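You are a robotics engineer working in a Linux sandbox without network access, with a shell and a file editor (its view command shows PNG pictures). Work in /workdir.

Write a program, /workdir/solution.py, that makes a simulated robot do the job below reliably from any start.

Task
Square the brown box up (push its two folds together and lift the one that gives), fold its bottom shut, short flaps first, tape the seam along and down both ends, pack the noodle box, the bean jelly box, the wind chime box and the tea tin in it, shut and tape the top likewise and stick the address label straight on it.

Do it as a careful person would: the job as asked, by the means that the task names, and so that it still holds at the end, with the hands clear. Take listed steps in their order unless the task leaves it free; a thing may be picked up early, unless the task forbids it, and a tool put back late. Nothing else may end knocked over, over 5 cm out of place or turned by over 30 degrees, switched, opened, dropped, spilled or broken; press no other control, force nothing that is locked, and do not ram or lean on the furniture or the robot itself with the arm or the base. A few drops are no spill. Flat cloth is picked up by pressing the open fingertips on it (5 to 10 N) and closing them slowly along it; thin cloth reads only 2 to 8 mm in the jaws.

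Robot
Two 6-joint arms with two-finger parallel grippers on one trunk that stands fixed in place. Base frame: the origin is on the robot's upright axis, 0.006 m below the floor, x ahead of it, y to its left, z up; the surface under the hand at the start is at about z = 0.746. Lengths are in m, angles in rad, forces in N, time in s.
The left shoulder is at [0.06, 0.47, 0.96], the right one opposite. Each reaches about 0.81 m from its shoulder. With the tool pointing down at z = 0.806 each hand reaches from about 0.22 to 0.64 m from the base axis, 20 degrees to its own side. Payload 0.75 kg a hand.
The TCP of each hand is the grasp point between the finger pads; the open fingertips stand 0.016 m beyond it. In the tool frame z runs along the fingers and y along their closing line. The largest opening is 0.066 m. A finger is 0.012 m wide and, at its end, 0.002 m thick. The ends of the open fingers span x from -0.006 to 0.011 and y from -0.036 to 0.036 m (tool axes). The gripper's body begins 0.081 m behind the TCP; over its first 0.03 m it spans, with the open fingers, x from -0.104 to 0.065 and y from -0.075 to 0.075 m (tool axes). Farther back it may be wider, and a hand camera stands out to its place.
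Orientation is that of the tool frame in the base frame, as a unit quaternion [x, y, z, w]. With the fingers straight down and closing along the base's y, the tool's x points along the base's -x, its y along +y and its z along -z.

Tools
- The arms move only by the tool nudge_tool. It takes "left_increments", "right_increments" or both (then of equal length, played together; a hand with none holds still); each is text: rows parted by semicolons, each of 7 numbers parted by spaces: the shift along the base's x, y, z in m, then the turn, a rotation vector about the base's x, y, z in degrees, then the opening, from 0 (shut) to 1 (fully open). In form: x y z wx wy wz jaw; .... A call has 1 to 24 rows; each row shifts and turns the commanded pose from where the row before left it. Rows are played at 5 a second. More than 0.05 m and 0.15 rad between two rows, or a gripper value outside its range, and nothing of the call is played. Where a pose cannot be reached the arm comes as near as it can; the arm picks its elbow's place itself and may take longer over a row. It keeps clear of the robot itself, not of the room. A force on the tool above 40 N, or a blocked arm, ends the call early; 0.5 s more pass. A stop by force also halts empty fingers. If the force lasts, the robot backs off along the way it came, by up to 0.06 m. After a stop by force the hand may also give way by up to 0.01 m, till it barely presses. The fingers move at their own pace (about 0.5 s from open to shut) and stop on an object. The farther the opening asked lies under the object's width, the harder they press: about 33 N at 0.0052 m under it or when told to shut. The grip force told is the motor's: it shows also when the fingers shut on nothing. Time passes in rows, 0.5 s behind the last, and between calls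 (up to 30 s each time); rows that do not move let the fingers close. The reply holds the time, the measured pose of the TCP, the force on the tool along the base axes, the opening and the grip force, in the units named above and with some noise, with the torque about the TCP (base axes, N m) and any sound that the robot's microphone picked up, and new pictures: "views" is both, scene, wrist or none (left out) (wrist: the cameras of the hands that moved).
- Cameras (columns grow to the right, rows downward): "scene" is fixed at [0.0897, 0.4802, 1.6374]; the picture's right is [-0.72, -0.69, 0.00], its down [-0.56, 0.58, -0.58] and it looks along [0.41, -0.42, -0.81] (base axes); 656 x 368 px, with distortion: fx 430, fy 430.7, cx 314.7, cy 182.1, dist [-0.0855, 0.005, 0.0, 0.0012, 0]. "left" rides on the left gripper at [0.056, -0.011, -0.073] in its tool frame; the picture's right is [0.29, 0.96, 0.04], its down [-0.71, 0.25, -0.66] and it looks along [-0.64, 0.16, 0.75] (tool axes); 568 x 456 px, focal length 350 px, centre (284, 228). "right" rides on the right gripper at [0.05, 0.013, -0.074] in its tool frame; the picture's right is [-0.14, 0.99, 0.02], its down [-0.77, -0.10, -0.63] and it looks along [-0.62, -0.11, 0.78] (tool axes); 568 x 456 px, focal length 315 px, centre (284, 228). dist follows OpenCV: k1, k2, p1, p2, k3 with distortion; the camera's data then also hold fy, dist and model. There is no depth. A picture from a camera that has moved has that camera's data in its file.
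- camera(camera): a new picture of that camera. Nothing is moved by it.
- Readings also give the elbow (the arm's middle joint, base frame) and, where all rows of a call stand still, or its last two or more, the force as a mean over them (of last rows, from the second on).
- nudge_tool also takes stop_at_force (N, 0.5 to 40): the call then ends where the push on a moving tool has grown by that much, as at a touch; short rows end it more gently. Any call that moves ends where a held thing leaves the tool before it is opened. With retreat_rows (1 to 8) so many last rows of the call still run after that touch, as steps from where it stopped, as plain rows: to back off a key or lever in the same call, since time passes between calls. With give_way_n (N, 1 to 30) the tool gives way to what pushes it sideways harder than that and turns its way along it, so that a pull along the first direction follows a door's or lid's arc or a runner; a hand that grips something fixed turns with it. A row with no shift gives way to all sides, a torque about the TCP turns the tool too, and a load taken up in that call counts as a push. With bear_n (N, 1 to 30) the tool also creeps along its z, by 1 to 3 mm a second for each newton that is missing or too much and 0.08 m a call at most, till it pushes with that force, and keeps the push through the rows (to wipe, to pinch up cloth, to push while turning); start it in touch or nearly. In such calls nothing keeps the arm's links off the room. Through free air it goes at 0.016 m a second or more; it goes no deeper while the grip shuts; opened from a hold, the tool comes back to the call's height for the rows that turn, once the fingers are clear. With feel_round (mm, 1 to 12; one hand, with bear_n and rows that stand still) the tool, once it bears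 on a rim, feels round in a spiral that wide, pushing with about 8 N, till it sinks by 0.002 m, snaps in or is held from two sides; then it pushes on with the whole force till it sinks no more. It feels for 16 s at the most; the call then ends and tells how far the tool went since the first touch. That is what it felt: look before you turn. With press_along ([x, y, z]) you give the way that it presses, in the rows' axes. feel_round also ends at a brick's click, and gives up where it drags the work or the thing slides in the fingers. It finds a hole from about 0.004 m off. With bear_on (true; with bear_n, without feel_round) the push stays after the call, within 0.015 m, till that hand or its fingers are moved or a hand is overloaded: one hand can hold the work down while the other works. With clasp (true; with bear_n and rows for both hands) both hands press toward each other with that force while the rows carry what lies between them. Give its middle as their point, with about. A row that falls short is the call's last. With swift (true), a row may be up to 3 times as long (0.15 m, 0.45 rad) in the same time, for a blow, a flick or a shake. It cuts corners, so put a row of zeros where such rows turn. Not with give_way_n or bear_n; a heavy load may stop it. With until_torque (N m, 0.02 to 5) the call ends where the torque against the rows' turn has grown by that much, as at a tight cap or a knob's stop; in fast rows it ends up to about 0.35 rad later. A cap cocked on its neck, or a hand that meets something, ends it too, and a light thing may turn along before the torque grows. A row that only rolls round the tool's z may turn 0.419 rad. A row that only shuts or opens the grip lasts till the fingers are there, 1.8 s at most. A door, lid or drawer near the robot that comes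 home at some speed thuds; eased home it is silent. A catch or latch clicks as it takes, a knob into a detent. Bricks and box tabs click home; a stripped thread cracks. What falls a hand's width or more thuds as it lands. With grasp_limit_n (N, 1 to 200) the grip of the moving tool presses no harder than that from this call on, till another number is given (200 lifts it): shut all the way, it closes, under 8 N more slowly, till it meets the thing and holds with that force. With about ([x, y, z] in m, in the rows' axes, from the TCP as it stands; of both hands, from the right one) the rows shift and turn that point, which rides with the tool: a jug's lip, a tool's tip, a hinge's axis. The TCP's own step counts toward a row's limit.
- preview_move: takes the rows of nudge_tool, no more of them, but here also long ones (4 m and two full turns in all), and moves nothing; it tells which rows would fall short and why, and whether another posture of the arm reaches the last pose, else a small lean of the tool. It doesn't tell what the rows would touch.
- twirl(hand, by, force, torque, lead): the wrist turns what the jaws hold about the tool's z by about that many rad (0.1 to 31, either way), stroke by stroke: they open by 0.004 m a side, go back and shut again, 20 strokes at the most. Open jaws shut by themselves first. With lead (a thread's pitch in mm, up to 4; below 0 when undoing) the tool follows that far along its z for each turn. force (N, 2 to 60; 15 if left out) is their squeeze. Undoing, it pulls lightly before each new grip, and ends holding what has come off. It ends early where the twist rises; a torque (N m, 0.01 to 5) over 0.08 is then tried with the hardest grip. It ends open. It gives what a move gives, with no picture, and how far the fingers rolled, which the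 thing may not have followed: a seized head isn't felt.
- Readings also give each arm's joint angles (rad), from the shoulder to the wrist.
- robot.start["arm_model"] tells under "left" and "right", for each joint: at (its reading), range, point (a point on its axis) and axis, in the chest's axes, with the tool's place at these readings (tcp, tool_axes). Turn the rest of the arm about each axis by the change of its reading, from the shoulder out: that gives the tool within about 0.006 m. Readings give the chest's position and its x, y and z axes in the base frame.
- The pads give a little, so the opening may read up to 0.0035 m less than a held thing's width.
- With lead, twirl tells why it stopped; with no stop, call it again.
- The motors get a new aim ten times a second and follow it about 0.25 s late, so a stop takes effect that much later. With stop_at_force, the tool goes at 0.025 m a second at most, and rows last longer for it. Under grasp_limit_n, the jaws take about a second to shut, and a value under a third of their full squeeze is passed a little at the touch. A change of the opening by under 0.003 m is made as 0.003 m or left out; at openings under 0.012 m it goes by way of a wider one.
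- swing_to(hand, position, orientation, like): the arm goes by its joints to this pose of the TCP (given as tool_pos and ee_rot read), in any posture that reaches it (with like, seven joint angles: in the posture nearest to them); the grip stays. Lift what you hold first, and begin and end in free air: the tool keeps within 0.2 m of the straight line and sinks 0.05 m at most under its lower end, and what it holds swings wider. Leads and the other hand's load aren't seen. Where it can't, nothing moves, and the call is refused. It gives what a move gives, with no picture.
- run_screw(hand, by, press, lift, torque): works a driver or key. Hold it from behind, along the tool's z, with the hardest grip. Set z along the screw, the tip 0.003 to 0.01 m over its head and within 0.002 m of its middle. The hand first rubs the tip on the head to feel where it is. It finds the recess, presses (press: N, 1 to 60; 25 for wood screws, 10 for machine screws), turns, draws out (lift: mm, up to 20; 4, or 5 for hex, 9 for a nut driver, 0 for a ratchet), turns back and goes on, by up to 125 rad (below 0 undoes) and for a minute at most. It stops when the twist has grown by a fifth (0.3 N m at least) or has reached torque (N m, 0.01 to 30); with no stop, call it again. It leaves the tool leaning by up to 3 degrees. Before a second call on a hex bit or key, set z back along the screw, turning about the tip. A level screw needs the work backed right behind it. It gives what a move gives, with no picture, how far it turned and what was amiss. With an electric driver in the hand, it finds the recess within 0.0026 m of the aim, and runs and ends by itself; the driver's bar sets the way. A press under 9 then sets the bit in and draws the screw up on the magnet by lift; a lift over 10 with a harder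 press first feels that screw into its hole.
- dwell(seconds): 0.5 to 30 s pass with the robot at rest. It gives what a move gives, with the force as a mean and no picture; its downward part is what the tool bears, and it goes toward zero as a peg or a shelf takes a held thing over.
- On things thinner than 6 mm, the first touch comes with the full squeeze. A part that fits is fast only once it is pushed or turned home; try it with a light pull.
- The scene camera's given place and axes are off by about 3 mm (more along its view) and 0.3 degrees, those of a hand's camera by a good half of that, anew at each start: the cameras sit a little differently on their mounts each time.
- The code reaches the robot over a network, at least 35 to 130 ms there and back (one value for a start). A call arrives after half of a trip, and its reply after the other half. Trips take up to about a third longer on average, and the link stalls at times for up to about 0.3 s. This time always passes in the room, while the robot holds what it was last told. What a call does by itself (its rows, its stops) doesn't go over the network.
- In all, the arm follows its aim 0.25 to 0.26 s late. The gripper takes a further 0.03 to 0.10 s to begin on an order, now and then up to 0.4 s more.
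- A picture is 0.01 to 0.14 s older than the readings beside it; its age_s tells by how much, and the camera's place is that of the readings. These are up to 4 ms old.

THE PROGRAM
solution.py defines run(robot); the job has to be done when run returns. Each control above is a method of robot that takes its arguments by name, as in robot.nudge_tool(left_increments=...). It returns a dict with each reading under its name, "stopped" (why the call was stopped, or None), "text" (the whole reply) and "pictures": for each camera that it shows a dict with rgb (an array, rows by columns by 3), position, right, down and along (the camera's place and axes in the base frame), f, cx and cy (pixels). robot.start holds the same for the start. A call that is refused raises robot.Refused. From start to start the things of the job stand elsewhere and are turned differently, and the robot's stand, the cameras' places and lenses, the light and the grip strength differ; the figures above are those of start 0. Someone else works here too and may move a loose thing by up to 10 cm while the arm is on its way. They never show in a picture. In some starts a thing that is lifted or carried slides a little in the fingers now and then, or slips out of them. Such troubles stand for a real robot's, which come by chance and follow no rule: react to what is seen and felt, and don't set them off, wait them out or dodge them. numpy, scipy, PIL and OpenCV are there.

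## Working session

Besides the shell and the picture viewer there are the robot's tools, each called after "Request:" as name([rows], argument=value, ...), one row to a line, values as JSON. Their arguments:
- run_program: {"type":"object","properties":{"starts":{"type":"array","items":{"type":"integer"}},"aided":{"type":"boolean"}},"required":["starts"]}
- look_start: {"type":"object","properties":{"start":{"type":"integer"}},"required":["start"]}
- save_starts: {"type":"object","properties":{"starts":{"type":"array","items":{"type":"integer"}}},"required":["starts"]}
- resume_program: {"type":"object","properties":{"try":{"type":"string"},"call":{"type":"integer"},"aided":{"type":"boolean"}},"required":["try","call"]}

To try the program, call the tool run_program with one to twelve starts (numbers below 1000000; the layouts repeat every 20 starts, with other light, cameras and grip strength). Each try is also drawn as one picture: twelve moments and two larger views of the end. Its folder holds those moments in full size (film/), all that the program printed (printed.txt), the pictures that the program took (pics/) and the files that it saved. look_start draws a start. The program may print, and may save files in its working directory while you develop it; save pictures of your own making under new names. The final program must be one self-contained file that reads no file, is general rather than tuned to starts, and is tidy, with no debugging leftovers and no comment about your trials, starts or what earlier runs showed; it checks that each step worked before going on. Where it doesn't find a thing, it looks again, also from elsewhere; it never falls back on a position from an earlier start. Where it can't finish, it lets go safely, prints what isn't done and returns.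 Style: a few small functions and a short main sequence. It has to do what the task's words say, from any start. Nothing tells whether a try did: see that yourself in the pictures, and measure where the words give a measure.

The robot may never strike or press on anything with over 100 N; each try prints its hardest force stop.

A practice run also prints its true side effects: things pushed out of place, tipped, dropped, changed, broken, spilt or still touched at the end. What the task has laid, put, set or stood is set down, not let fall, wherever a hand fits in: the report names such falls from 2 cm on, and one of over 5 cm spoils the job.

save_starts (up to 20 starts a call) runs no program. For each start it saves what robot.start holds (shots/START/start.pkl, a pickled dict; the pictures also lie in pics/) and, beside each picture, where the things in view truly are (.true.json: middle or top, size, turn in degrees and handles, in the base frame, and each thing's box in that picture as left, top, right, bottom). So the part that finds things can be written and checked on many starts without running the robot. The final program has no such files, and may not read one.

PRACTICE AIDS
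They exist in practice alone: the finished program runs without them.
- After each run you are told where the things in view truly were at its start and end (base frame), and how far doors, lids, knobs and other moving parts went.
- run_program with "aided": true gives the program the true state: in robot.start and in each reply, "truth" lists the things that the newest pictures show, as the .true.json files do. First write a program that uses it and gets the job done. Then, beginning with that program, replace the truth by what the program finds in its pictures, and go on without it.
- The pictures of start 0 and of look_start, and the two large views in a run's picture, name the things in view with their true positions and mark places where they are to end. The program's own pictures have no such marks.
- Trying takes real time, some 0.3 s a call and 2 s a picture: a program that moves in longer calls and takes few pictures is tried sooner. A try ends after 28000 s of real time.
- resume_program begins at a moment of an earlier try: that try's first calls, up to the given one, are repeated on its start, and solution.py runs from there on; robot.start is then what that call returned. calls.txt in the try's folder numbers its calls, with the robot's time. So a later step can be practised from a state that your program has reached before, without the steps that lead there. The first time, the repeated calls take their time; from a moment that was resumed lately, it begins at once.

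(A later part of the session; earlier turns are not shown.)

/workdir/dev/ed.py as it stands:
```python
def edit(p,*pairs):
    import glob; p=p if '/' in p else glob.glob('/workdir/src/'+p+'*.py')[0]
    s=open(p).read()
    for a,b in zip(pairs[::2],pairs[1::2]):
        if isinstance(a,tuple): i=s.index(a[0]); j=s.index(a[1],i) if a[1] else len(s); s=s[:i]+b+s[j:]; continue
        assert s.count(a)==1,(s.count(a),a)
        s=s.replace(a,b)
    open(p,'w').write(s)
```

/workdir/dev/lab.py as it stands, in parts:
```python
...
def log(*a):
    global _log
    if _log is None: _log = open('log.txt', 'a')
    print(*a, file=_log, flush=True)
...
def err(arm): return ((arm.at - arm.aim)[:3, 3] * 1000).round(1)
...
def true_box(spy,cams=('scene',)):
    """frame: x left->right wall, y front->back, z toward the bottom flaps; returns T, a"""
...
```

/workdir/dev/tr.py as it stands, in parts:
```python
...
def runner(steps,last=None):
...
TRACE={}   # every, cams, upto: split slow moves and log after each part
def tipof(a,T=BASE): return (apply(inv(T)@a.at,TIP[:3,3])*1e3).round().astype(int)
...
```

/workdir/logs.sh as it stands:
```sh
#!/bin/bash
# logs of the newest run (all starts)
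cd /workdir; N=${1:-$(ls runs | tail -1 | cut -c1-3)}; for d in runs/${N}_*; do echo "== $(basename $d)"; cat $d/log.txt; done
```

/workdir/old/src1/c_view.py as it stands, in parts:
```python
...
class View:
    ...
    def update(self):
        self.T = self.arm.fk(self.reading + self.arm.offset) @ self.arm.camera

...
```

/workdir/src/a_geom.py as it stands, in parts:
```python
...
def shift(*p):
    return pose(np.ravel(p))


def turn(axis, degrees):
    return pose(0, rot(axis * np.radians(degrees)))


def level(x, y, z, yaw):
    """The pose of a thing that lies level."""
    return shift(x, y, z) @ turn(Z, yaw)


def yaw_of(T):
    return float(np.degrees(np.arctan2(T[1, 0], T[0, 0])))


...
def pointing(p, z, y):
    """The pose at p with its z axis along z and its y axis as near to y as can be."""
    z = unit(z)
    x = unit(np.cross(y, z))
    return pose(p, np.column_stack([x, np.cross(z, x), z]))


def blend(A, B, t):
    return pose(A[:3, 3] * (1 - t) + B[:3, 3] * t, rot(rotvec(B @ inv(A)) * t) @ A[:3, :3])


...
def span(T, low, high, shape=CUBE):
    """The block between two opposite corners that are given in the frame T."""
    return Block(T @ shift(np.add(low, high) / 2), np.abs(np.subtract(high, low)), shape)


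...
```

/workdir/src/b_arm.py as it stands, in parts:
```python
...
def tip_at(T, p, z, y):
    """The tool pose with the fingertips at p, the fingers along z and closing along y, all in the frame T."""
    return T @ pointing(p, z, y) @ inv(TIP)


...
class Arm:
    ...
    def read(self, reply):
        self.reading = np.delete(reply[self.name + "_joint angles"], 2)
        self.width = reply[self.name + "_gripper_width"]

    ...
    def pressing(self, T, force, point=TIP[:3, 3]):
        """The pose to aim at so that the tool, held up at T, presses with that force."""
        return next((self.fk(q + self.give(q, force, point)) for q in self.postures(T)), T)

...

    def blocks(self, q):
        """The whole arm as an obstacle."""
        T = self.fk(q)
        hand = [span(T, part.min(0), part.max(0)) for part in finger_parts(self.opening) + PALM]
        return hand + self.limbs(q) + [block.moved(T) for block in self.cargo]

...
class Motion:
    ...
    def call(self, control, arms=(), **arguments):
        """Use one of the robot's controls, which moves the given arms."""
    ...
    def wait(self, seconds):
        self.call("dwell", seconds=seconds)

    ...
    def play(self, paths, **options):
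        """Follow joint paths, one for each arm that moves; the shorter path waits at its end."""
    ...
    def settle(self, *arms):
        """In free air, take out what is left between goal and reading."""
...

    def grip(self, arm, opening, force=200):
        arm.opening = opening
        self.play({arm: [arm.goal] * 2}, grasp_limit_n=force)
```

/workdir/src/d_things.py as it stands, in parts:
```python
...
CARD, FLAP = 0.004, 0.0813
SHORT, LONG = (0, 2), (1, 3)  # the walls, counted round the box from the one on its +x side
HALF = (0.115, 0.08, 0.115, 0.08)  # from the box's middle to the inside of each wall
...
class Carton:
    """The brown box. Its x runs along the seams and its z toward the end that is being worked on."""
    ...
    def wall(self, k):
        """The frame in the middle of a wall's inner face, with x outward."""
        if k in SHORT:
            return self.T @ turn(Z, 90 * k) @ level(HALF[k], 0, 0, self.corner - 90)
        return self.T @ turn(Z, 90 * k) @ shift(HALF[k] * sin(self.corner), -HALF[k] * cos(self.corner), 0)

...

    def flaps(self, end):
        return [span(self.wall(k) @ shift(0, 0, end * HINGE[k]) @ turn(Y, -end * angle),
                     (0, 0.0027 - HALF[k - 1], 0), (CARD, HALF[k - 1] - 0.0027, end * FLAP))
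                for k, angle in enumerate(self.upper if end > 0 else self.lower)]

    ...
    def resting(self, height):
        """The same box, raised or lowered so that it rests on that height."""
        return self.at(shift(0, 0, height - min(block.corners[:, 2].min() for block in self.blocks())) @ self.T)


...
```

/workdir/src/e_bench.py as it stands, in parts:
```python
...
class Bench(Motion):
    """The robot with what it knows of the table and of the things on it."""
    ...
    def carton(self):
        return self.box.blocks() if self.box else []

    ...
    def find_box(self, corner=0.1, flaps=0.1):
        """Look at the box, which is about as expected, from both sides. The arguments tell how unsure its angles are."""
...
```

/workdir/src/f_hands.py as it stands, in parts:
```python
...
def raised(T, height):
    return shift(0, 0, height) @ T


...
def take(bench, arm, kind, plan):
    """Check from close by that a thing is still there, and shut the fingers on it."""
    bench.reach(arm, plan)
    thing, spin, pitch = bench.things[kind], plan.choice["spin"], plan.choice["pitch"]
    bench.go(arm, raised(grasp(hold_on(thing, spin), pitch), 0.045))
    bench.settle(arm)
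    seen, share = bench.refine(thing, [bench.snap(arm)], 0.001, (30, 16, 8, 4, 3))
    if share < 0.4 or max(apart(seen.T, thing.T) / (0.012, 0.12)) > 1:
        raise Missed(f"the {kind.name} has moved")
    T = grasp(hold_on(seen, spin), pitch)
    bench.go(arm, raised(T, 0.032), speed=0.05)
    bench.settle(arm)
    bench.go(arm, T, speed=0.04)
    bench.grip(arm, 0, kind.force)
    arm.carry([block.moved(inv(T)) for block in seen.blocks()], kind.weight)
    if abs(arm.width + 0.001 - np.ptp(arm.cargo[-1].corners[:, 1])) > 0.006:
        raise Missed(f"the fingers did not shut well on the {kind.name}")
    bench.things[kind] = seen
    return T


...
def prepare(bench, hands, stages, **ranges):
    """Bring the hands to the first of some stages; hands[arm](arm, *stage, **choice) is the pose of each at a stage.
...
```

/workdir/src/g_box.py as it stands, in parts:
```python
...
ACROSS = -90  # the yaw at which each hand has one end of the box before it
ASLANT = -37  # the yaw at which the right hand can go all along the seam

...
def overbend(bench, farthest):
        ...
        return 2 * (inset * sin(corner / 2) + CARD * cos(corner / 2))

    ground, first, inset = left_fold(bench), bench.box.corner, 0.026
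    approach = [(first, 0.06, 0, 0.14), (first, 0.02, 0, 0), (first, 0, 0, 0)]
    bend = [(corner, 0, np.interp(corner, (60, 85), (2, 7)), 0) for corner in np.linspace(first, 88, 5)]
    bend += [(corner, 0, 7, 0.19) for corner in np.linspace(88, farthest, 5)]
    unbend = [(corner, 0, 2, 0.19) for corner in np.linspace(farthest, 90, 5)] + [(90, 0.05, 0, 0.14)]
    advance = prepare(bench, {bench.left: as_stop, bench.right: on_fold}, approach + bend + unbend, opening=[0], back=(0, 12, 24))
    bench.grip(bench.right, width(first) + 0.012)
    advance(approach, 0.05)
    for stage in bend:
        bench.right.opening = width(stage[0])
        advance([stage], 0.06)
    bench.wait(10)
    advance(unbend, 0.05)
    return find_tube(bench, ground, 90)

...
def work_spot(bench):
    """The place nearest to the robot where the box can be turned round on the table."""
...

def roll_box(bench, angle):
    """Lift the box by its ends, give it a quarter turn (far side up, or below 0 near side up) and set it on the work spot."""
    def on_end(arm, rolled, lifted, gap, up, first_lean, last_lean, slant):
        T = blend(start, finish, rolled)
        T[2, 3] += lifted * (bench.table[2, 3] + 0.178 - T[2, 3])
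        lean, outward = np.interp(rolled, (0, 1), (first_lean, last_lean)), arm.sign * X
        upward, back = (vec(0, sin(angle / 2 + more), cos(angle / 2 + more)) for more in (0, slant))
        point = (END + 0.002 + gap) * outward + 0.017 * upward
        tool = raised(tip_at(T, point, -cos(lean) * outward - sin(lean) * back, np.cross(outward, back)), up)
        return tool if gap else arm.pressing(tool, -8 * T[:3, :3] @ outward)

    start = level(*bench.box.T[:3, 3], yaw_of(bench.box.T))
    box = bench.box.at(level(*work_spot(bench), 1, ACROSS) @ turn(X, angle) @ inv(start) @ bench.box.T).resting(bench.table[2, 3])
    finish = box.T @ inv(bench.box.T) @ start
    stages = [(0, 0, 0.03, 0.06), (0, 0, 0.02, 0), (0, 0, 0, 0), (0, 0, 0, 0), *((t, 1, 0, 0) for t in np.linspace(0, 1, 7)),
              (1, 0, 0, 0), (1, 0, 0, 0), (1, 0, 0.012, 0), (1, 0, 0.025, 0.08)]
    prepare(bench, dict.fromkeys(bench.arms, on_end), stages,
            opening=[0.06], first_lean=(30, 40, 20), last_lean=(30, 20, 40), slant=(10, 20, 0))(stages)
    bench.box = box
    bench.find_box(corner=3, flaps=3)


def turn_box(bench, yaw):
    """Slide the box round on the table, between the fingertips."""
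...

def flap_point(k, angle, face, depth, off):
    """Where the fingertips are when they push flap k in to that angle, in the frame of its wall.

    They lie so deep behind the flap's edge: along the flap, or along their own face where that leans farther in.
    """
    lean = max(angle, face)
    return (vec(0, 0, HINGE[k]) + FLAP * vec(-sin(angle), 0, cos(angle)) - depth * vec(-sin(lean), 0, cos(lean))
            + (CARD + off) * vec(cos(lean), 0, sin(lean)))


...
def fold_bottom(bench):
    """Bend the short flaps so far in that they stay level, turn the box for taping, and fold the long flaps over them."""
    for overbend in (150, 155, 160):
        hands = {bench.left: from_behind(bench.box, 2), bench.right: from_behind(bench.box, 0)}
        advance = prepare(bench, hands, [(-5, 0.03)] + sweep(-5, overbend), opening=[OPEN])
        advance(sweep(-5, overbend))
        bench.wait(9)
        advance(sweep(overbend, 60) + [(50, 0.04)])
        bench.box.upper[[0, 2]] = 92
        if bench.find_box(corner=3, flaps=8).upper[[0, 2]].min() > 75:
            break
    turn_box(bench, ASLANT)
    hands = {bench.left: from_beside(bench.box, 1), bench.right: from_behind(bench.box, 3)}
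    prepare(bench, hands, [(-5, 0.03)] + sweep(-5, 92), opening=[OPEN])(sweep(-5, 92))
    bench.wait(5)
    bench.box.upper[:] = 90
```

Request:
resume_program(try="070_start19", call=179, aided=true)

```text
start 19: the program ran to its end; ended at 316 s after 32 calls; force stops 0; side effects: none; picture: runs/074_start19/film.png
truly, at the start (base frame, m): brown box middle [0.409, 0.058, 0.737], turned -84.0 degrees; noodle box middle [0.474, 0.418, 0.751], turned 100.0 degrees; brown box inside top [0.365, 0.054, 0.819], turned -84.0 degrees; bean jelly box middle [0.222, 0.46, 0.75], turned -173.0 degrees; wind chime box middle [0.298, 0.264, 0.762], turned -18.0 degrees; tea tin middle [0.319, -0.286, 0.77], turned -88.0 degrees; address label middle [0.536, 0.302, 0.81], turned -84.0 degrees; brown box back bottom flap middle [0.334, -0.11, 0.746], turned to 0.0 degrees (shut 90.0, open 0.0); brown box front bottom flap middle [0.318, 0.049, 0.737], turned to 0.0 degrees (shut 90.0, open 0.0); brown box back wall middle [0.425, -0.101, 0.746], turned to 178.0 degrees (shut 90.0, open 0.0); brown box left bottom flap middle [0.319, 0.085, 0.744], turned to 0.0 degrees (shut 90.0, open 0.0); brown box left wall middle [0.406, 0.093, 0.744], turned to 2.0 degrees (shut 90.0, open 0.0); brown box back top flap middle [0.516, -0.092, 0.746], turned to 0.0 degrees (shut 90.0, open 0.0); brown box front top flap middle [0.5, 0.067, 0.737], turned to 0.0 degrees (shut 90.0, open 0.0); brown box left top flap middle [0.493, 0.102, 0.744], turned to 0.0 degrees (shut 90.0, open 0.0); label feeder middle [0.562, 0.304, 0.773], turned -84.0 degrees
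truly, at the end (base frame, m): brown box middle [0.418, -0.018, 0.737], turned -85.0 degrees; noodle box middle [0.474, 0.418, 0.751], turned 100.0 degrees; bean jelly box middle [0.222, 0.46, 0.75], turned -173.0 degrees; wind chime box middle [0.298, 0.264, 0.762], turned -18.0 degrees; tea tin middle [0.319, -0.286, 0.77], turned -88.0 degrees; address label middle [0.536, 0.302, 0.81], turned -84.0 degrees; brown box left wall middle [0.41, 0.069, 0.814], turned to 68.6 degrees (shut 90.0, open 0.0); brown box right wall middle [0.432, -0.164, 0.813], turned to 68.6 degrees (shut 90.0, open 0.0); brown box left bottom flap middle [0.323, 0.061, 0.814], turned to 0.0 degrees (shut 90.0, open 0.0); brown box right bottom flap middle [0.344, -0.171, 0.813], turned to 1.3 degrees (shut 90.0, open 0.0); brown box left top flap middle [0.497, 0.077, 0.814], turned to 0.0 degrees (shut 90.0, open 0.0); brown box right top flap middle [0.519, -0.156, 0.812], turned to -0.0 degrees (shut 90.0, open 0.0); brown box back wall middle [0.424, -0.076, 0.89], turned to 111.4 degrees (shut 90.0, open 0.0); brown box back bottom flap middle [0.333, -0.085, 0.89], turned to 0.0 degrees (shut 90.0, open 0.0); brown box back top flap middle [0.515, -0.068, 0.89], turned to 0.0 degrees (shut 90.0, open 0.0); brown box front bottom flap middle [0.327, -0.027, 0.737], turned to 0.3 degrees (shut 90.0, open 0.0)
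truly, parts that move: brown box back bottom flap turns from 90 (shut) to 0 (open) degrees: 0 at the start, 0 to 0 on the way, 0 at the end; brown box front bottom flap turns from 90 (shut) to 0 (open) degrees: 0 at the start, 0 to 0.3 on the way, 0.3 at the end; brown box back wall turns from 90 (shut) to 0 (open) degrees: 178 at the start, 92.3 to 178 on the way, 111.4 at the end; brown box left bottom flap turns from 90 (shut) to 0 (open) degrees: 0 at the start, 0 to 0 on the way, 0 at the end; brown box left wall turns from 90 (shut) to 0 (open) degrees: 2 at the start, 2 to 87.7 on the way, 68.6 at the end; brown box back top flap turns from 90 (shut) to 0 (open) degrees: 0 at the start, 0 to 0 on the way, 0 at the end; brown box front top flap turns from 90 (shut) to 0 (open) degrees: 0 at the start, 0 to 0.6 on the way, 0.6 at the end; brown box left top flap turns from 90 (shut) to 0 (open) degrees: 0 at the start, 0 to 0 on the way, 0 at the end
```

```bash
cd /workdir && ./logs.sh
```

```text
== 074_start19
  plan left 0.04 open=0.06 
  plan right 0.04 open=0.06 
30 0 0.06 c=88 [ 0.416 -0.057  0.819] -85 [ 0.  1. -0.] l tip[-113   39   -9] e[ 2.5  4.6 -4.6] F[-2 10 -9] r tip[129  40  -6] e[ 2.3 -5.7 -3.9] F[ -2  -9 -10]
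20 0 0.06 c=71 [ 0.415 -0.053  0.834] -85 [0.14 0.99 0.  ] l tip[-99  43  -8] e[ 2.  -0.1  0.1] F[ 11  -4 -11] r tip[131   9  -4] e[-0.6 -0.8 -1.6] F[ 11   1 -10]
15 0 0.06 c=78 [ 0.418 -0.053  0.831] -85 [0.02 1.   0.  ] l tip[-108   27   -6] e[ 2.7  3.5 -6.4] F[ 10   2 -13] r tip[133  27  -3] e[ 2.1 -4.9 -2.3] F[ 11  -5 -11]
8 0 0.06 c=81 [ 0.421 -0.055  0.835] -85 [0.01 1.   0.01] l tip[-109   25   -3] e[ 2.   2.2 -3.5] F[ 10   1 -14] r tip[130  23   0] e[ 2.1 -4.  -2. ] F[ 13  -6 -11]
15 0 0.066 c=80 [ 0.42  -0.055  0.836] -85 [0.03 1.   0.04] l tip[-109   26   -3] e[ 2.   3.6 -3.6] F[ 11  -1 -13] r tip[131  21   0] e[ 1.8 -4.  -1.4] F[ 13  -2 -11]
15 0 0 c=78 [ 0.422 -0.054  0.836] -85 [0.02 1.   0.  ] l tip[-108   25   -2] e[ 3.3  2.7 -3.8] F[ 11   0 -12] r tip[131  23   1] e[ 1.5 -4.3 -0.2] F[ 13  -4 -11]
30 0 0 c=70 [ 0.42  -0.052  0.831] -86 [0.13 0.99 0.  ] l tip[-98  44  -2] e[ 1.3 -0.3 -0.3] F[ 0  3 -8] r tip[133  13   0] e[-0.4 -1.7 -1.5] F[ -2  -3 -10]
CKPT test 074_start19 211 t=316
```

```bash
cd /workdir && cat > solution.py <<'E'
import sys; sys.path.insert(0,'/workdir/dev')
from tr import *
def test(bench):
    def on_end(arm, gap, up, lean, spin):
        outward = arm.sign * X
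        point = (END + 0.002 + gap) * outward + 0.03 * Z
        return raised(start@pointing(point, -cos(lean) * outward - sin(lean) * Z, np.cross(outward, Z))@turn(Z,spin*arm.sign)@inv(TIP), up)
    start = level(*bench.box.T[:3, 3], yaw_of(bench.box.T))
    adv=prepare(bench, dict.fromkeys(bench.arms, on_end), [(.03,.06,30,0),(.02,0,30,0)], opening=[0.0])
    log([a.q for a in bench.arms])
    for lean,spin,o in ((30,45,0),(30,90,0),(45,90,0),(40,135,0),(35,180,0),(50,180,0),(35,180,.06)):
        for a in bench.arms: a.opening=o
        adv([(.015,0,lean,spin)]*3+[(-.004,0,lean,spin),(-.004,.025,lean,spin)],.05)
        r=bench.call('dwell',seconds=.5); log(lean,spin,o,show(bench,*true_box(bench.robot),r),bench.left.q[5].round(1))
        adv([(-.004,0,lean,spin),(.015,0,lean,spin)],.04)
steps=dict(survey=Bench.survey,square=square_up,test=test)
def show(m,T,c,r): return f"c={c:.0f} {T[:3,3].round(3)} {yaw_of(T):.0f} {T[2,:3].round(2)} "+' '.join(f"{a.name[0]} tip{tipof(a,T)} e{err(a)}" for a in m.arms)
run=runner(steps)
E
```

```text
(no output)
```

Request:
resume_program(try="070_start19", call=179, aided=true)

```text
start 19: the program ran to its end; ended at 321 s after 31 calls; force stops 0; side effects: none; picture: runs/075_start19/film.png
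truly, at the start (base frame, m): brown box middle [0.409, 0.058, 0.737], turned -84.0 degrees; noodle box middle [0.474, 0.418, 0.751], turned 100.0 degrees; brown box inside top [0.365, 0.054, 0.819], turned -84.0 degrees; bean jelly box middle [0.222, 0.46, 0.75], turned -173.0 degrees; wind chime box middle [0.298, 0.264, 0.762], turned -18.0 degrees; tea tin middle [0.319, -0.286, 0.77], turned -88.0 degrees; address label middle [0.536, 0.302, 0.81], turned -84.0 degrees; brown box back bottom flap middle [0.334, -0.11, 0.746], turned to 0.0 degrees (shut 90.0, open 0.0); brown box front bottom flap middle [0.318, 0.049, 0.737], turned to 0.0 degrees (shut 90.0, open 0.0); brown box back wall middle [0.425, -0.101, 0.746], turned to 178.0 degrees (shut 90.0, open 0.0); brown box left bottom flap middle [0.319, 0.085, 0.744], turned to 0.0 degrees (shut 90.0, open 0.0); brown box left wall middle [0.406, 0.093, 0.744], turned to 2.0 degrees (shut 90.0, open 0.0); brown box back top flap middle [0.516, -0.092, 0.746], turned to 0.0 degrees (shut 90.0, open 0.0); brown box front top flap middle [0.5, 0.067, 0.737], turned to 0.0 degrees (shut 90.0, open 0.0); brown box left top flap middle [0.493, 0.102, 0.744], turned to 0.0 degrees (shut 90.0, open 0.0); label feeder middle [0.562, 0.304, 0.773], turned -84.0 degrees
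truly, at the end (base frame, m): brown box middle [0.41, 0.004, 0.737], turned -85.0 degrees; noodle box middle [0.474, 0.418, 0.751], turned 100.0 degrees; brown box inside top [0.366, 0.0, 0.819], turned -85.0 degrees; bean jelly box middle [0.222, 0.46, 0.75], turned -173.0 degrees; wind chime box middle [0.298, 0.264, 0.762], turned -18.0 degrees; tea tin middle [0.319, -0.286, 0.77], turned -88.0 degrees; address label middle [0.536, 0.302, 0.81], turned -84.0 degrees; brown box left wall middle [0.403, 0.082, 0.81], turned to 61.6 degrees (shut 90.0, open 0.0); brown box right wall middle [0.423, -0.151, 0.808], turned to 61.6 degrees (shut 90.0, open 0.0); brown box left top flap middle [0.491, 0.089, 0.81], turned to 0.0 degrees (shut 90.0, open 0.0); brown box left bottom flap middle [0.316, 0.075, 0.81], turned to 0.0 degrees (shut 90.0, open 0.0); brown box right top flap middle [0.51, -0.143, 0.808], turned to -0.0 degrees (shut 90.0, open 0.0); brown box right bottom flap middle [0.336, -0.157, 0.809], turned to 1.3 degrees (shut 90.0, open 0.0); brown box back wall middle [0.416, -0.072, 0.881], turned to 118.4 degrees (shut 90.0, open 0.0); brown box back top flap middle [0.507, -0.064, 0.881], turned to 0.0 degrees (shut 90.0, open 0.0); brown box back bottom flap middle [0.325, -0.08, 0.881], turned to 0.0 degrees (shut 90.0, open 0.0)
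truly, parts that move: brown box back bottom flap turns from 90 (shut) to 0 (open) degrees: 0 at the start, 0 to 0 on the way, 0 at the end; brown box front bottom flap turns from 90 (shut) to 0 (open) degrees: 0 at the start, 0 to 0 on the way, 0 at the end; brown box back wall turns from 90 (shut) to 0 (open) degrees: 178 at the start, 91.9 to 178 on the way, 118.4 at the end; brown box left bottom flap turns from 90 (shut) to 0 (open) degrees: 0 at the start, 0 to 0 on the way, 0 at the end; brown box left wall turns from 90 (shut) to 0 (open) degrees: 2 at the start, 2 to 88.1 on the way, 61.6 at the end; brown box back top flap turns from 90 (shut) to 0 (open) degrees: 0 at the start, 0 to 0 on the way, 0 at the end; brown box front top flap turns from 90 (shut) to 0 (open) degrees: 0 at the start, 0 to 0.6 on the way, 0.6 at the end; brown box left top flap turns from 90 (shut) to 0 (open) degrees: 0 at the start, 0 to 0 on the way, 0 at the end
```

```bash
cd /workdir && ./logs.sh
```

```text
== 075_start19
  plan left 0.04 open=0 
  plan right 0.04 open=0 
[array([ 0.537,  0.368,  1.916,  1.494,  0.787, -2.082]), array([ 0.186,  0.377,  1.898,  1.204,  1.167, -2.168])]
30 45 0 c=88 [ 0.416 -0.057  0.819] -85 [-0.  1. -0.] l tip[-113   52  -11] e[ 4.8  4.7 -4.7] r tip[129  55  -5] e[ 1.6 -3.8 -1.7] -1.4
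30 90 0 c=88 [ 0.416 -0.057  0.819] -85 [-0.  1.  0.] l tip[-111   53   -9] e[ 3.4  2.3 -4. ] r tip[127  53  -4] e[ 0.6 -2.  -4.2] -0.6
45 90 0 c=87 [ 0.417 -0.058  0.835] -85 [0.02 1.   0.02] l tip[-111   37   -7] e[ 2.3  1.5 -5.7] r tip[127  35  -2] e[-0.2 -2.8 -2.4] -0.0
40 135 0 c=71 [ 0.418 -0.052  0.835] -85 [ 0.16  0.99 -0.  ] l tip[-97  53  -4] e[ 1.4  0.  -2.4] r tip[135  17  -3] e[ 0.5 -0.6 -2.2] 0.5
35 180 0 c=64 [ 0.417 -0.044  0.831] -85 [0.14 0.99 0.  ] l tip[-87  57  -5] e[ 2.9 -1.8 -0.8] r tip[142  23  -3] e[ 1.3  0.4 -0.9] 1.1
50 180 0 c=61 [ 0.418 -0.04   0.829] -85 [ 0.13  0.99 -0.  ] l tip[-84  57  -3] e[ 0.5 -1.3 -2.1] r tip[146  25   0] e[ 0.2  0.6 -2.2] 1.7
35 180 0.06 c=61 [ 0.414 -0.039  0.828] -85 [0.13 0.99 0.  ] l tip[-83  56  -7] e[ 1.4 -1.3 -2.3] r tip[147  27  -5] e[-0.   0.8 -1.4] 1.1
CKPT test 075_start19 210 t=321
```

```bash
cd /workdir && cat > solution.py <<'E'
import sys; sys.path.insert(0,'/workdir/dev')
from tr import *
def test(bench):
    def on_end(arm, gap, up, lean, spin):
        outward = arm.sign * X
        point = (END + 0.002 + gap) * outward + 0.02 * Z
        return raised(start@pointing(point, -cos(lean) * outward - sin(lean) * Z, np.cross(outward, Z))@turn(Z,spin*arm.sign)@inv(TIP), up)
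    start = level(*bench.box.T[:3, 3], yaw_of(bench.box.T))
    adv=prepare(bench, dict.fromkeys(bench.arms, on_end), [(.03,.06,30,0),(.02,0,30,0)], opening=[0.06])
    for lean,spin,o,g in ((8,0,.06,-.003),(8,0,.06,-.007),(13,0,.06,-.007),(17,0,.06,-.005),(55,90,0,-.004),(45,90,0,-.004),(38,90,0,-.004),(45,0,0,-.004)):
        for a in bench.arms: a.opening=o
        adv([(.015,0,lean,spin)]*3+[(g,0,lean,spin)],.05); s=''
        for up,w in ((0,.5),(.006,.5),(.012,.5),(.025,.5),(.025,4)):
            adv([(g,up,lean,spin)],.04); bench.wait(w); T,c=true_box(bench.robot); s+=f" | {T[2,3]*1e3-819:.0f} {tipof(bench.left,T)[1]} {tipof(bench.right,T)[1]}"
        log(lean,spin,o,g,s,'c=%.0f'%c,tipof(bench.right,T)[0]-tipof(bench.left,T)[0])
        adv([(g,0,lean,spin),(.015,0,lean,spin)],.04)
steps=dict(survey=Bench.survey,square=square_up,test=test)
run=runner(steps)
E
```

```text
(no output)
```

Request:
resume_program(try="070_start19", call=179, aided=true)

```text
start 19: the program ran to its end; ended at 423 s after 141 calls; force stops 0; side effects: none; picture: runs/076_start19/film.png
truly, at the start (base frame, m): brown box middle [0.409, 0.058, 0.737], turned -84.0 degrees; noodle box middle [0.474, 0.418, 0.751], turned 100.0 degrees; brown box inside top [0.365, 0.054, 0.819], turned -84.0 degrees; bean jelly box middle [0.222, 0.46, 0.75], turned -173.0 degrees; wind chime box middle [0.298, 0.264, 0.762], turned -18.0 degrees; tea tin middle [0.319, -0.286, 0.77], turned -88.0 degrees; address label middle [0.536, 0.302, 0.81], turned -84.0 degrees; brown box back bottom flap middle [0.334, -0.11, 0.746], turned to 0.0 degrees (shut 90.0, open 0.0); brown box front bottom flap middle [0.318, 0.049, 0.737], turned to 0.0 degrees (shut 90.0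, open 0.0); brown box back wall middle [0.425, -0.101, 0.746], turned to 178.0 degrees (shut 90.0, open 0.0); brown box left bottom flap middle [0.319, 0.085, 0.744], turned to 0.0 degrees (shut 90.0, open 0.0); brown box left wall middle [0.406, 0.093, 0.744], turned to 2.0 degrees (shut 90.0, open 0.0); brown box back top flap middle [0.516, -0.092, 0.746], turned to 0.0 degrees (shut 90.0, open 0.0); brown box front top flap middle [0.5, 0.067, 0.737], turned to 0.0 degrees (shut 90.0, open 0.0); brown box left top flap middle [0.493, 0.102, 0.744], turned to 0.0 degrees (shut 90.0, open 0.0); label feeder middle [0.562, 0.304, 0.773], turned -84.0 degrees
truly, at the end (base frame, m): brown box middle [0.419, -0.011, 0.737], turned -85.0 degrees; noodle box middle [0.474, 0.418, 0.751], turned 100.0 degrees; bean jelly box middle [0.222, 0.46, 0.75], turned -173.0 degrees; wind chime box middle [0.298, 0.264, 0.762], turned -18.0 degrees; tea tin middle [0.319, -0.286, 0.77], turned -88.0 degrees; address label middle [0.536, 0.302, 0.81], turned -84.0 degrees; brown box left wall middle [0.411, 0.073, 0.813], turned to 66.1 degrees (shut 90.0, open 0.0); brown box right wall middle [0.433, -0.16, 0.811], turned to 66.1 degrees (shut 90.0, open 0.0); brown box left bottom flap middle [0.324, 0.064, 0.813], turned to 0.0 degrees (shut 90.0, open 0.0); brown box right bottom flap middle [0.346, -0.167, 0.811], turned to 1.2 degrees (shut 90.0, open 0.0); brown box left top flap middle [0.498, 0.081, 0.813], turned to 0.0 degrees (shut 90.0, open 0.0); brown box right top flap middle [0.52, -0.151, 0.811], turned to -0.0 degrees (shut 90.0, open 0.0); brown box back wall middle [0.425, -0.076, 0.887], turned to 113.9 degrees (shut 90.0, open 0.0); brown box back bottom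 flap middle [0.334, -0.084, 0.887], turned to 0.0 degrees (shut 90.0, open 0.0); brown box back top flap middle [0.516, -0.067, 0.887], turned to 0.0 degrees (shut 90.0, open 0.0); brown box front bottom flap middle [0.328, -0.02, 0.737], turned to 0.2 degrees (shut 90.0, open 0.0)
truly, parts that move: brown box back bottom flap turns from 90 (shut) to 0 (open) degrees: 0 at the start, 0 to 0 on the way, 0 at the end; brown box front bottom flap turns from 90 (shut) to 0 (open) degrees: 0 at the start, 0 to 0.2 on the way, 0.2 at the end; brown box back wall turns from 90 (shut) to 0 (open) degrees: 178 at the start, 92.3 to 178 on the way, 113.9 at the end; brown box left bottom flap turns from 90 (shut) to 0 (open) degrees: 0 at the start, 0 to 0 on the way, 0 at the end; brown box left wall turns from 90 (shut) to 0 (open) degrees: 2 at the start, 2 to 87.7 on the way, 66.1 at the end; brown box back top flap turns from 90 (shut) to 0 (open) degrees: 0 at the start, 0 to 0 on the way, 0 at the end; brown box front top flap turns from 90 (shut) to 0 (open) degrees: 0 at the start, 0 to 1.2 on the way, 1.1 at the end; brown box left top flap turns from 90 (shut) to 0 (open) degrees: 0 at the start, 0 to 0 on the way, 0 at the end
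```

```bash
cd /workdir && ./logs.sh
```

```text
== 076_start19
  plan left 0.04 open=0.06 
  plan right 0.04 open=0.06 
8 0 0.06 -0.003  | -0 26 26 | 0 26 25 | 7 24 26 | 20 25 25 | 20 25 25 c=88 239
8 0 0.06 -0.007  | -0 27 25 | -0 26 25 | 4 27 25 | 16 26 25 | 16 26 26 c=86 239
13 0 0.06 -0.007  | -1 27 24 | 0 25 24 | 4 27 24 | 17 27 24 | 17 27 25 c=84 240
17 0 0.06 -0.005  | -1 27 23 | 11 26 3 | 15 27 2 | 29 27 2 | 29 27 2 c=68 232
55 90 0 -0.004  | -3 27 26 | -1 28 26 | 1 30 26 | 7 43 27 | 7 43 27 c=77 235
45 90 0 -0.004  | -2 25 23 | -0 27 24 | 3 33 23 | 9 44 23 | 9 44 23 c=74 232
38 90 0 -0.004  | -3 27 24 | -1 30 24 | 2 34 24 | 7 45 26 | 7 45 26 c=71 231
45 0 0 -0.004  | 8 29 -1 | 9 31 1 | 11 35 4 | 11 48 14 | 11 48 14 c=63 230
CKPT test 076_start19 320 t=423
```

```bash
cd /workdir
python3 - <<'E'
import sys; sys.path.insert(0,'dev')
from ed import edit
edit('g',("def roll_box","def flap_point"),'''def on_work_spot(bench, yaw, roll=0):
    return bench.box.at(level(*work_spot(bench), 0, yaw) @ turn(X, roll)).resting(bench.table[2, 3])


def under_way(bench, box, share, lift):
    """The box when it has come that share of the way to being like the given one."""
    old = bench.box
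    return Carton(blend(old.T, box.T, share), old.corner, old.upper + share * (box.upper - old.upper),
                  old.lower).resting(bench.table[2, 3] + lift)


def take_by_flaps(bench, flaps, box, lift=0.0):
    """Pinch flaps, one for each hand named, and bring the box and those flaps to where they are in the given box."""
    def on_flap(arm, carton, out, lean, along, spin):
        edge = carton.hinge(flaps[arm]) @ shift(CARD / 2, along, FLAP - 0.024 + out)
        return tip_at(edge, (0, 0, 0), (0, -sin(lean), -cos(lean)), spin * X)

    carry = [(under_way(bench, box, share, lift), 0) for share in np.linspace(0, 1, 8)] + [(box, -0.001)]
    approach, leave = [(bench.box, 0.06), (bench.box, 0.035)], [(box, 0.055)]
    advance = prepare(bench, dict.fromkeys(flaps, on_flap), approach + carry + leave, opening=[0.04],
                      lean=(0, 12, -12, 25, -25, 40, -40), along=(0, 0.025, -0.025), spin=(1, -1))
    advance(approach)
    bench.settle(*flaps)
    advance([(bench.box, 0)], 0.04)
    bench.grip(flaps, 0)
    advance(carry)
    bench.grip(flaps, 0.03)
    advance(leave, 0.05)
    bench.box = Carton(box.T, box.corner, bench.box.upper + KEPT * (box.upper - bench.box.upper), box.lower)
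    bench.find_box(corner=3, flaps=5)


def stand_up(bench):
    """Stand the lying box on its far end."""
    box = on_work_spot(bench, ACROSS)
    box.upper[SHORT] = -25
    take_by_flaps(bench, {bench.left: 2, bench.right: 0}, box, 0.015)


def lay_down(bench):
    """Lift the box between the fingertips, which hold only when they stand square to it, and lay it with its open end near."""
    def on_end(arm, carton, gap, up, slant):
        point = (arm.sign * (END + 0.001 + gap), -0.036, 0.01)
        tool = tip_at(carton.T @ shift(point) @ turn(X, slant), (0, 0, 0), (-arm.sign, 0, -0.09), -arm.sign * Y)
        return raised(tool, up) if gap else arm.pressing(tool, -9 * arm.sign * carton.T[:3, 0])

    box = on_work_spot(bench, ACROSS, -90)
    stages = [(bench.box, 0.03, 0.05), (bench.box, 0.02, 0), *[(bench.box, 0, 0)] * 3]
    stages += [(under_way(bench, box, share, 0.022), 0, 0) for share in np.linspace(0, 1, 8)]
    stages += [(box, 0, 0)] * 3 + [(box, 0.012, 0), (box, 0.025, 0.06)]
    prepare(bench, dict.fromkeys(bench.arms, on_end), stages, opening=[0.06], slant=(45, 25, 65))(stages)
    bench.box = Carton(box.T @ turn(X, 180), box.corner, box.lower[[0, 3, 2, 1]], box.upper)
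    bench.find_box(flaps=4)


''',"    turn_box(bench, ASLANT)\n","    take_by_flaps(bench, {bench.right: 3}, on_work_spot(bench, ASLANT))\n",
"ASLANT = -37","KEPT = 0.6  # the share of a bend that a crease keeps\nASLANT = -37",
"bench.box.upper[[0, 2]] = 92","bench.box.upper[SHORT] = 92",".upper[[0, 2]].min()",".upper[SHORT].min()",
"bench.grip(bench.right, width","bench.grip([bench.right], width")
edit('d',"SHORT, LONG = (0, 2), (1, 3)","SHORT, LONG = [0, 2], [1, 3]",
("    def flaps(self, end):","    def blocks"),'''    def hinge(self, k, end=1):
        """The frame in the middle of a flap's crease, with the flap along its z and x out of its outer face."""
        return self.wall(k) @ shift(0, 0, end * HINGE[k]) @ turn(Y, -self.upper[k] if end > 0 else self.lower[k])

    def flaps(self, end):
        return [span(self.hinge(k, end), (0, 0.0027 - HALF[k - 1], 0), (CARD, HALF[k - 1] - 0.0027, end * FLAP))
                for k in range(4)]

''')
edit('b',("    def grip(",None),'''    def grip(self, arms, opening, force=200):
        for arm in arms:
            arm.opening = opening
        self.play({arm: [arm.goal] * 2 for arm in arms}, grasp_limit_n=force)


''')
s=open('src/f_hands.py').read().replace('bench.grip(arm,','bench.grip([arm],'); open('src/f_hands.py','w').write(s)
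E
cat > solution.py <<'E'
import sys; sys.path.insert(0,'/workdir/dev')
from tr import *
steps=dict(survey=Bench.survey,square=square_up,stand=stand_up,fold=fold_bottom)
TRACE.update(every=3)
run=runner(steps,'stand')
E
cat dev/dry_more.py 2>/dev/null; time python3 dev/dry.py fold 19 9 -v
```

```text
9 t=117 cpu=4 [square] | set aside noodle box | plan left 0.04 open=0.066 spin=0 pitc=10 | plan left 0.04 open=0.066 spin=0 pitc=10 | by [0.    0.245] | plan left 0.05 open=0.04 alon=0 firs=15 back=0 | plan right 0.08 open=0 alon=-0.015 firs=15 back=0 | plan left 0.04 open=0 back=0 | plan right 0.05 open=0 back=0 | plan left 2.35 open=0.04 lean=-25 alon=-0.025 spin=1 (strain 1.29@11/12 d=0.597 q=[0.5 0.8 0.5 0.6 2.  0.6]; gap 5@0) | FAIL [stand] the left hand has no room or no reach @stand_up>take_by_flaps>prepare>reach
19 t=90 cpu=2 [square] | plan left 0.04 open=0.04 alon=0 firs=15 back=0 | plan right 0.04 open=0.04 alon=0 firs=15 back=0 | plan left 0.04 open=0 back=0 | plan right 0.05 open=0 back=0 | plan left 5.37 open=0.04 lean=-25 alon=-0.025 spin=1 (strain 1.16@11/12 d=0.587 q=[0.5 0.7 0.7 0.6 1.9 0.5]; gap -10@0) | FAIL [stand] the left hand has no room or no reach @stand_up>take_by_flaps>prepare>reach
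real	0m6.659s
user	0m6.436s
sys	0m0.250s
```

```bash
cd /workdir && sed -i 's/box.upper\[SHORT\] = -25/box.upper[SHORT] = -42/' src/g_box.py && time python3 dev/dry.py fold | cut -c1-900 | sed 's/\[square\].*\(\[stand\]\|\[fold\]\)/\1/' | cut -c1-420
```

```text
0 t=206 cpu=6 [fold] | plan right 0.63 open=0.04 lean=40 alon=-0.025 spin=1 (strain 0.88@11/12 d=0.566 q=[ 0.7  0.6  0.9  0.7  1.8 -1.7]; gap 30@0)
1 t=204 cpu=6 [fold] | plan right 1.50 open=0.04 lean=40 alon=-0.025 spin=1 (strain 1.24@11/12 d=0.593 q=[ 0.6  0.7  0.6  0.7  1.9 -1.7]; gap 30@0)
2 t=210 cpu=6 [fold] | plan right 0.72 open=0.04 lean=40 alon=-0.025 spin=1 (strain 0.92@11/12 d=0.569 q=[ 0.6  0.6  0.9  0.7  1.8 -1.7]; gap 30@0)
3 t=205 cpu=6 [fold] | plan right 0.70 open=0.04 lean=40 alon=-0.025 spin=1 (strain 0.92@11/12 d=0.569 q=[ 0.7  0.6  0.9  0.7  1.8 -1.7]; gap 30@0)
4 t=203 cpu=5 [fold] | plan right 1.00 open=0.04 lean=40 alon=-0.025 spin=1 (strain 1.06@11/12 d=0.579 q=[ 0.6  0.7  0.8  0.7  1.9 -1.7]; gap 30@0)
5 t=141 cpu=6 [stand] the left hand has no room or no reach @stand_up>take_by_flaps>prepare>reach
6 t=97 cpu=5 [stand] the left hand has no room or no reach @stand_up>take_by_flaps>prepare>reach
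7 t=205 cpu=5 [fold] | plan right 0.49 open=0.04 lean=40 alon=-0.025 spin=1 (strain 0.78@11/12 d=0.558 q=[ 0.7  0.5  1.   0.7  1.8 -1.8]; gap 30@0)
8 t=203 cpu=5 [fold] | plan right 0.66 open=0.04 lean=40 alon=-0.025 spin=1 (strain 0.89@11/12 d=0.567 q=[ 0.7  0.6  0.9  0.7  1.8 -1.7]; gap 30@0)
9 t=205 cpu=5 [fold] | plan right 0.72 open=0.04 lean=40 alon=-0.025 spin=1 (strain 0.93@11/12 d=0.569 q=[ 0.7  0.6  0.9  0.7  1.8 -1.7]; gap 30@0)
10 t=180 cpu=4 [stand] | plan left 1.07 open=0.04 lean=-25 alon=-0.025 spin=1 (strain 0.66@9/12 d=0.549 q=[0.4 0.6 1.1 0.8 1.6 0.2]; gap 4@0) | plan right 0.82 open=0.04 lean=40 alon=0 spin=-1 (strain 0.70@9/12 d=0.552 q=[0.3 0.7 1.  0.8 1.9 0.1]; gap 7@0) | [fold] | plan right 0.64 open=0.04 lean=40 alon=-0.025 spin=1 (strain 0.88@11/12 d=0.566 q=[ 0.7  0.6  0.9  0.7  1.8 -1.7]; gap 30@0)
11 t=205 cpu=6 [fold] | plan right 0.50 open=0.04 lean=40 alon=-0.025 spin=1 (strain 0.79@11/12 d=0.559 q=[ 0.7  0.5  1.   0.7  1.8 -1.8]; gap 30@0)
12 t=93 cpu=4 plan left 2.69 open=0.04 lean=-40 alon=0 spin=1 (strain 1.14@0/12 d=0.585 q=[ 1.5  1.1  0.7 -0.9  1.5  1.9]; gap -0@0) | FAIL [stand] the left hand has no room or no reach @stand_up>take_by_flaps>prepare>reach
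13 t=203 cpu=5 [fold] | plan right 0.78 open=0.04 lean=40 alon=-0.025 spin=1 (strain 0.96@11/12 d=0.572 q=[ 0.6  0.6  0.9  0.7  1.8 -1.7]; gap 30@0)
14 t=91 cpu=3 plan left 2.15 open=0.04 lean=-25 alon=-0.025 spin=1 (strain 1.08@9/12 d=0.581 q=[0.4 0.8 0.8 0.8 1.7 0.3]; gap 2@0) | FAIL [stand] the left hand has no room or no reach @stand_up>take_by_flaps>prepare>reach
15 t=202 cpu=5 [fold] | plan right 0.63 open=0.04 lean=40 alon=-0.025 spin=1 (strain 0.87@11/12 d=0.565 q=[ 0.7  0.6  0.9  0.7  1.8 -1.7]; gap 30@0)
16 t=180 cpu=6 [stand] | plan left 1.34 open=0.04 lean=-25 alon=-0.025 spin=1 (strain 0.92@9/12 d=0.569 q=[0.4 0.7 0.9 0.8 1.7 0.2]; gap 5@0) | plan right 1.68 open=0.04 lean=40 alon=0.025 spin=-1 (strain 1.28@9/12 d=0.596 q=[0.3 1.  0.6 0.9 2.1 0.3]; gap 20@0) | [fold] | plan right 1.01 open=0.04 lean=40 alon=-0.025 spin=1 (strain 1.07@11/12 d=0.580 q=[ 0.6  0.7  0.8  0.7  1.9 -1.7]; gap 30@0)
17 t=202 cpu=6 [fold] | plan right 0.63 open=0.04 lean=40 alon=-0.025 spin=1 (strain 0.87@11/12 d=0.565 q=[ 0.7  0.6  0.9  0.7  1.8 -1.7]; gap 30@0)
18 t=28 cpu=3 set aside noodle box | by [0.03  0.017] | plan left 2.17 open=0 alon=-0.015 firs=15 back=0 (strain 0.00@0/19 d=0.497 q=[ 0.5  0.6  1.4  0.3  1.  -1.2]; gap -3@11) | FAIL [square] the left hand has no room or no reach @square_up>push_folds>prepare>reach
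19 t=179 cpu=4 [stand] | plan left 1.38 open=0.04 lean=-40 alon=-0.025 spin=1 (strain 1.19@9/12 d=0.589 q=[0.4 0.9 0.7 0.9 2.  0.3]; gap 17@0) | plan right 0.80 open=0.04 lean=40 alon=0.025 spin=-1 (strain 0.95@9/12 d=0.572 q=[0.3 0.8 0.9 0.8 2.  0.2]; gap 17@0) | [fold] | plan right 0.52 open=0.04 lean=40 alon=-0.025 spin=1 (strain 0.80@11/12 d=0.560 q=[ 0.7  0.5  1.   0.7  1.8 -1.7]; gap 30@0)
real	1m41.557s
user	1m40.932s
sys	0m0.166s
```

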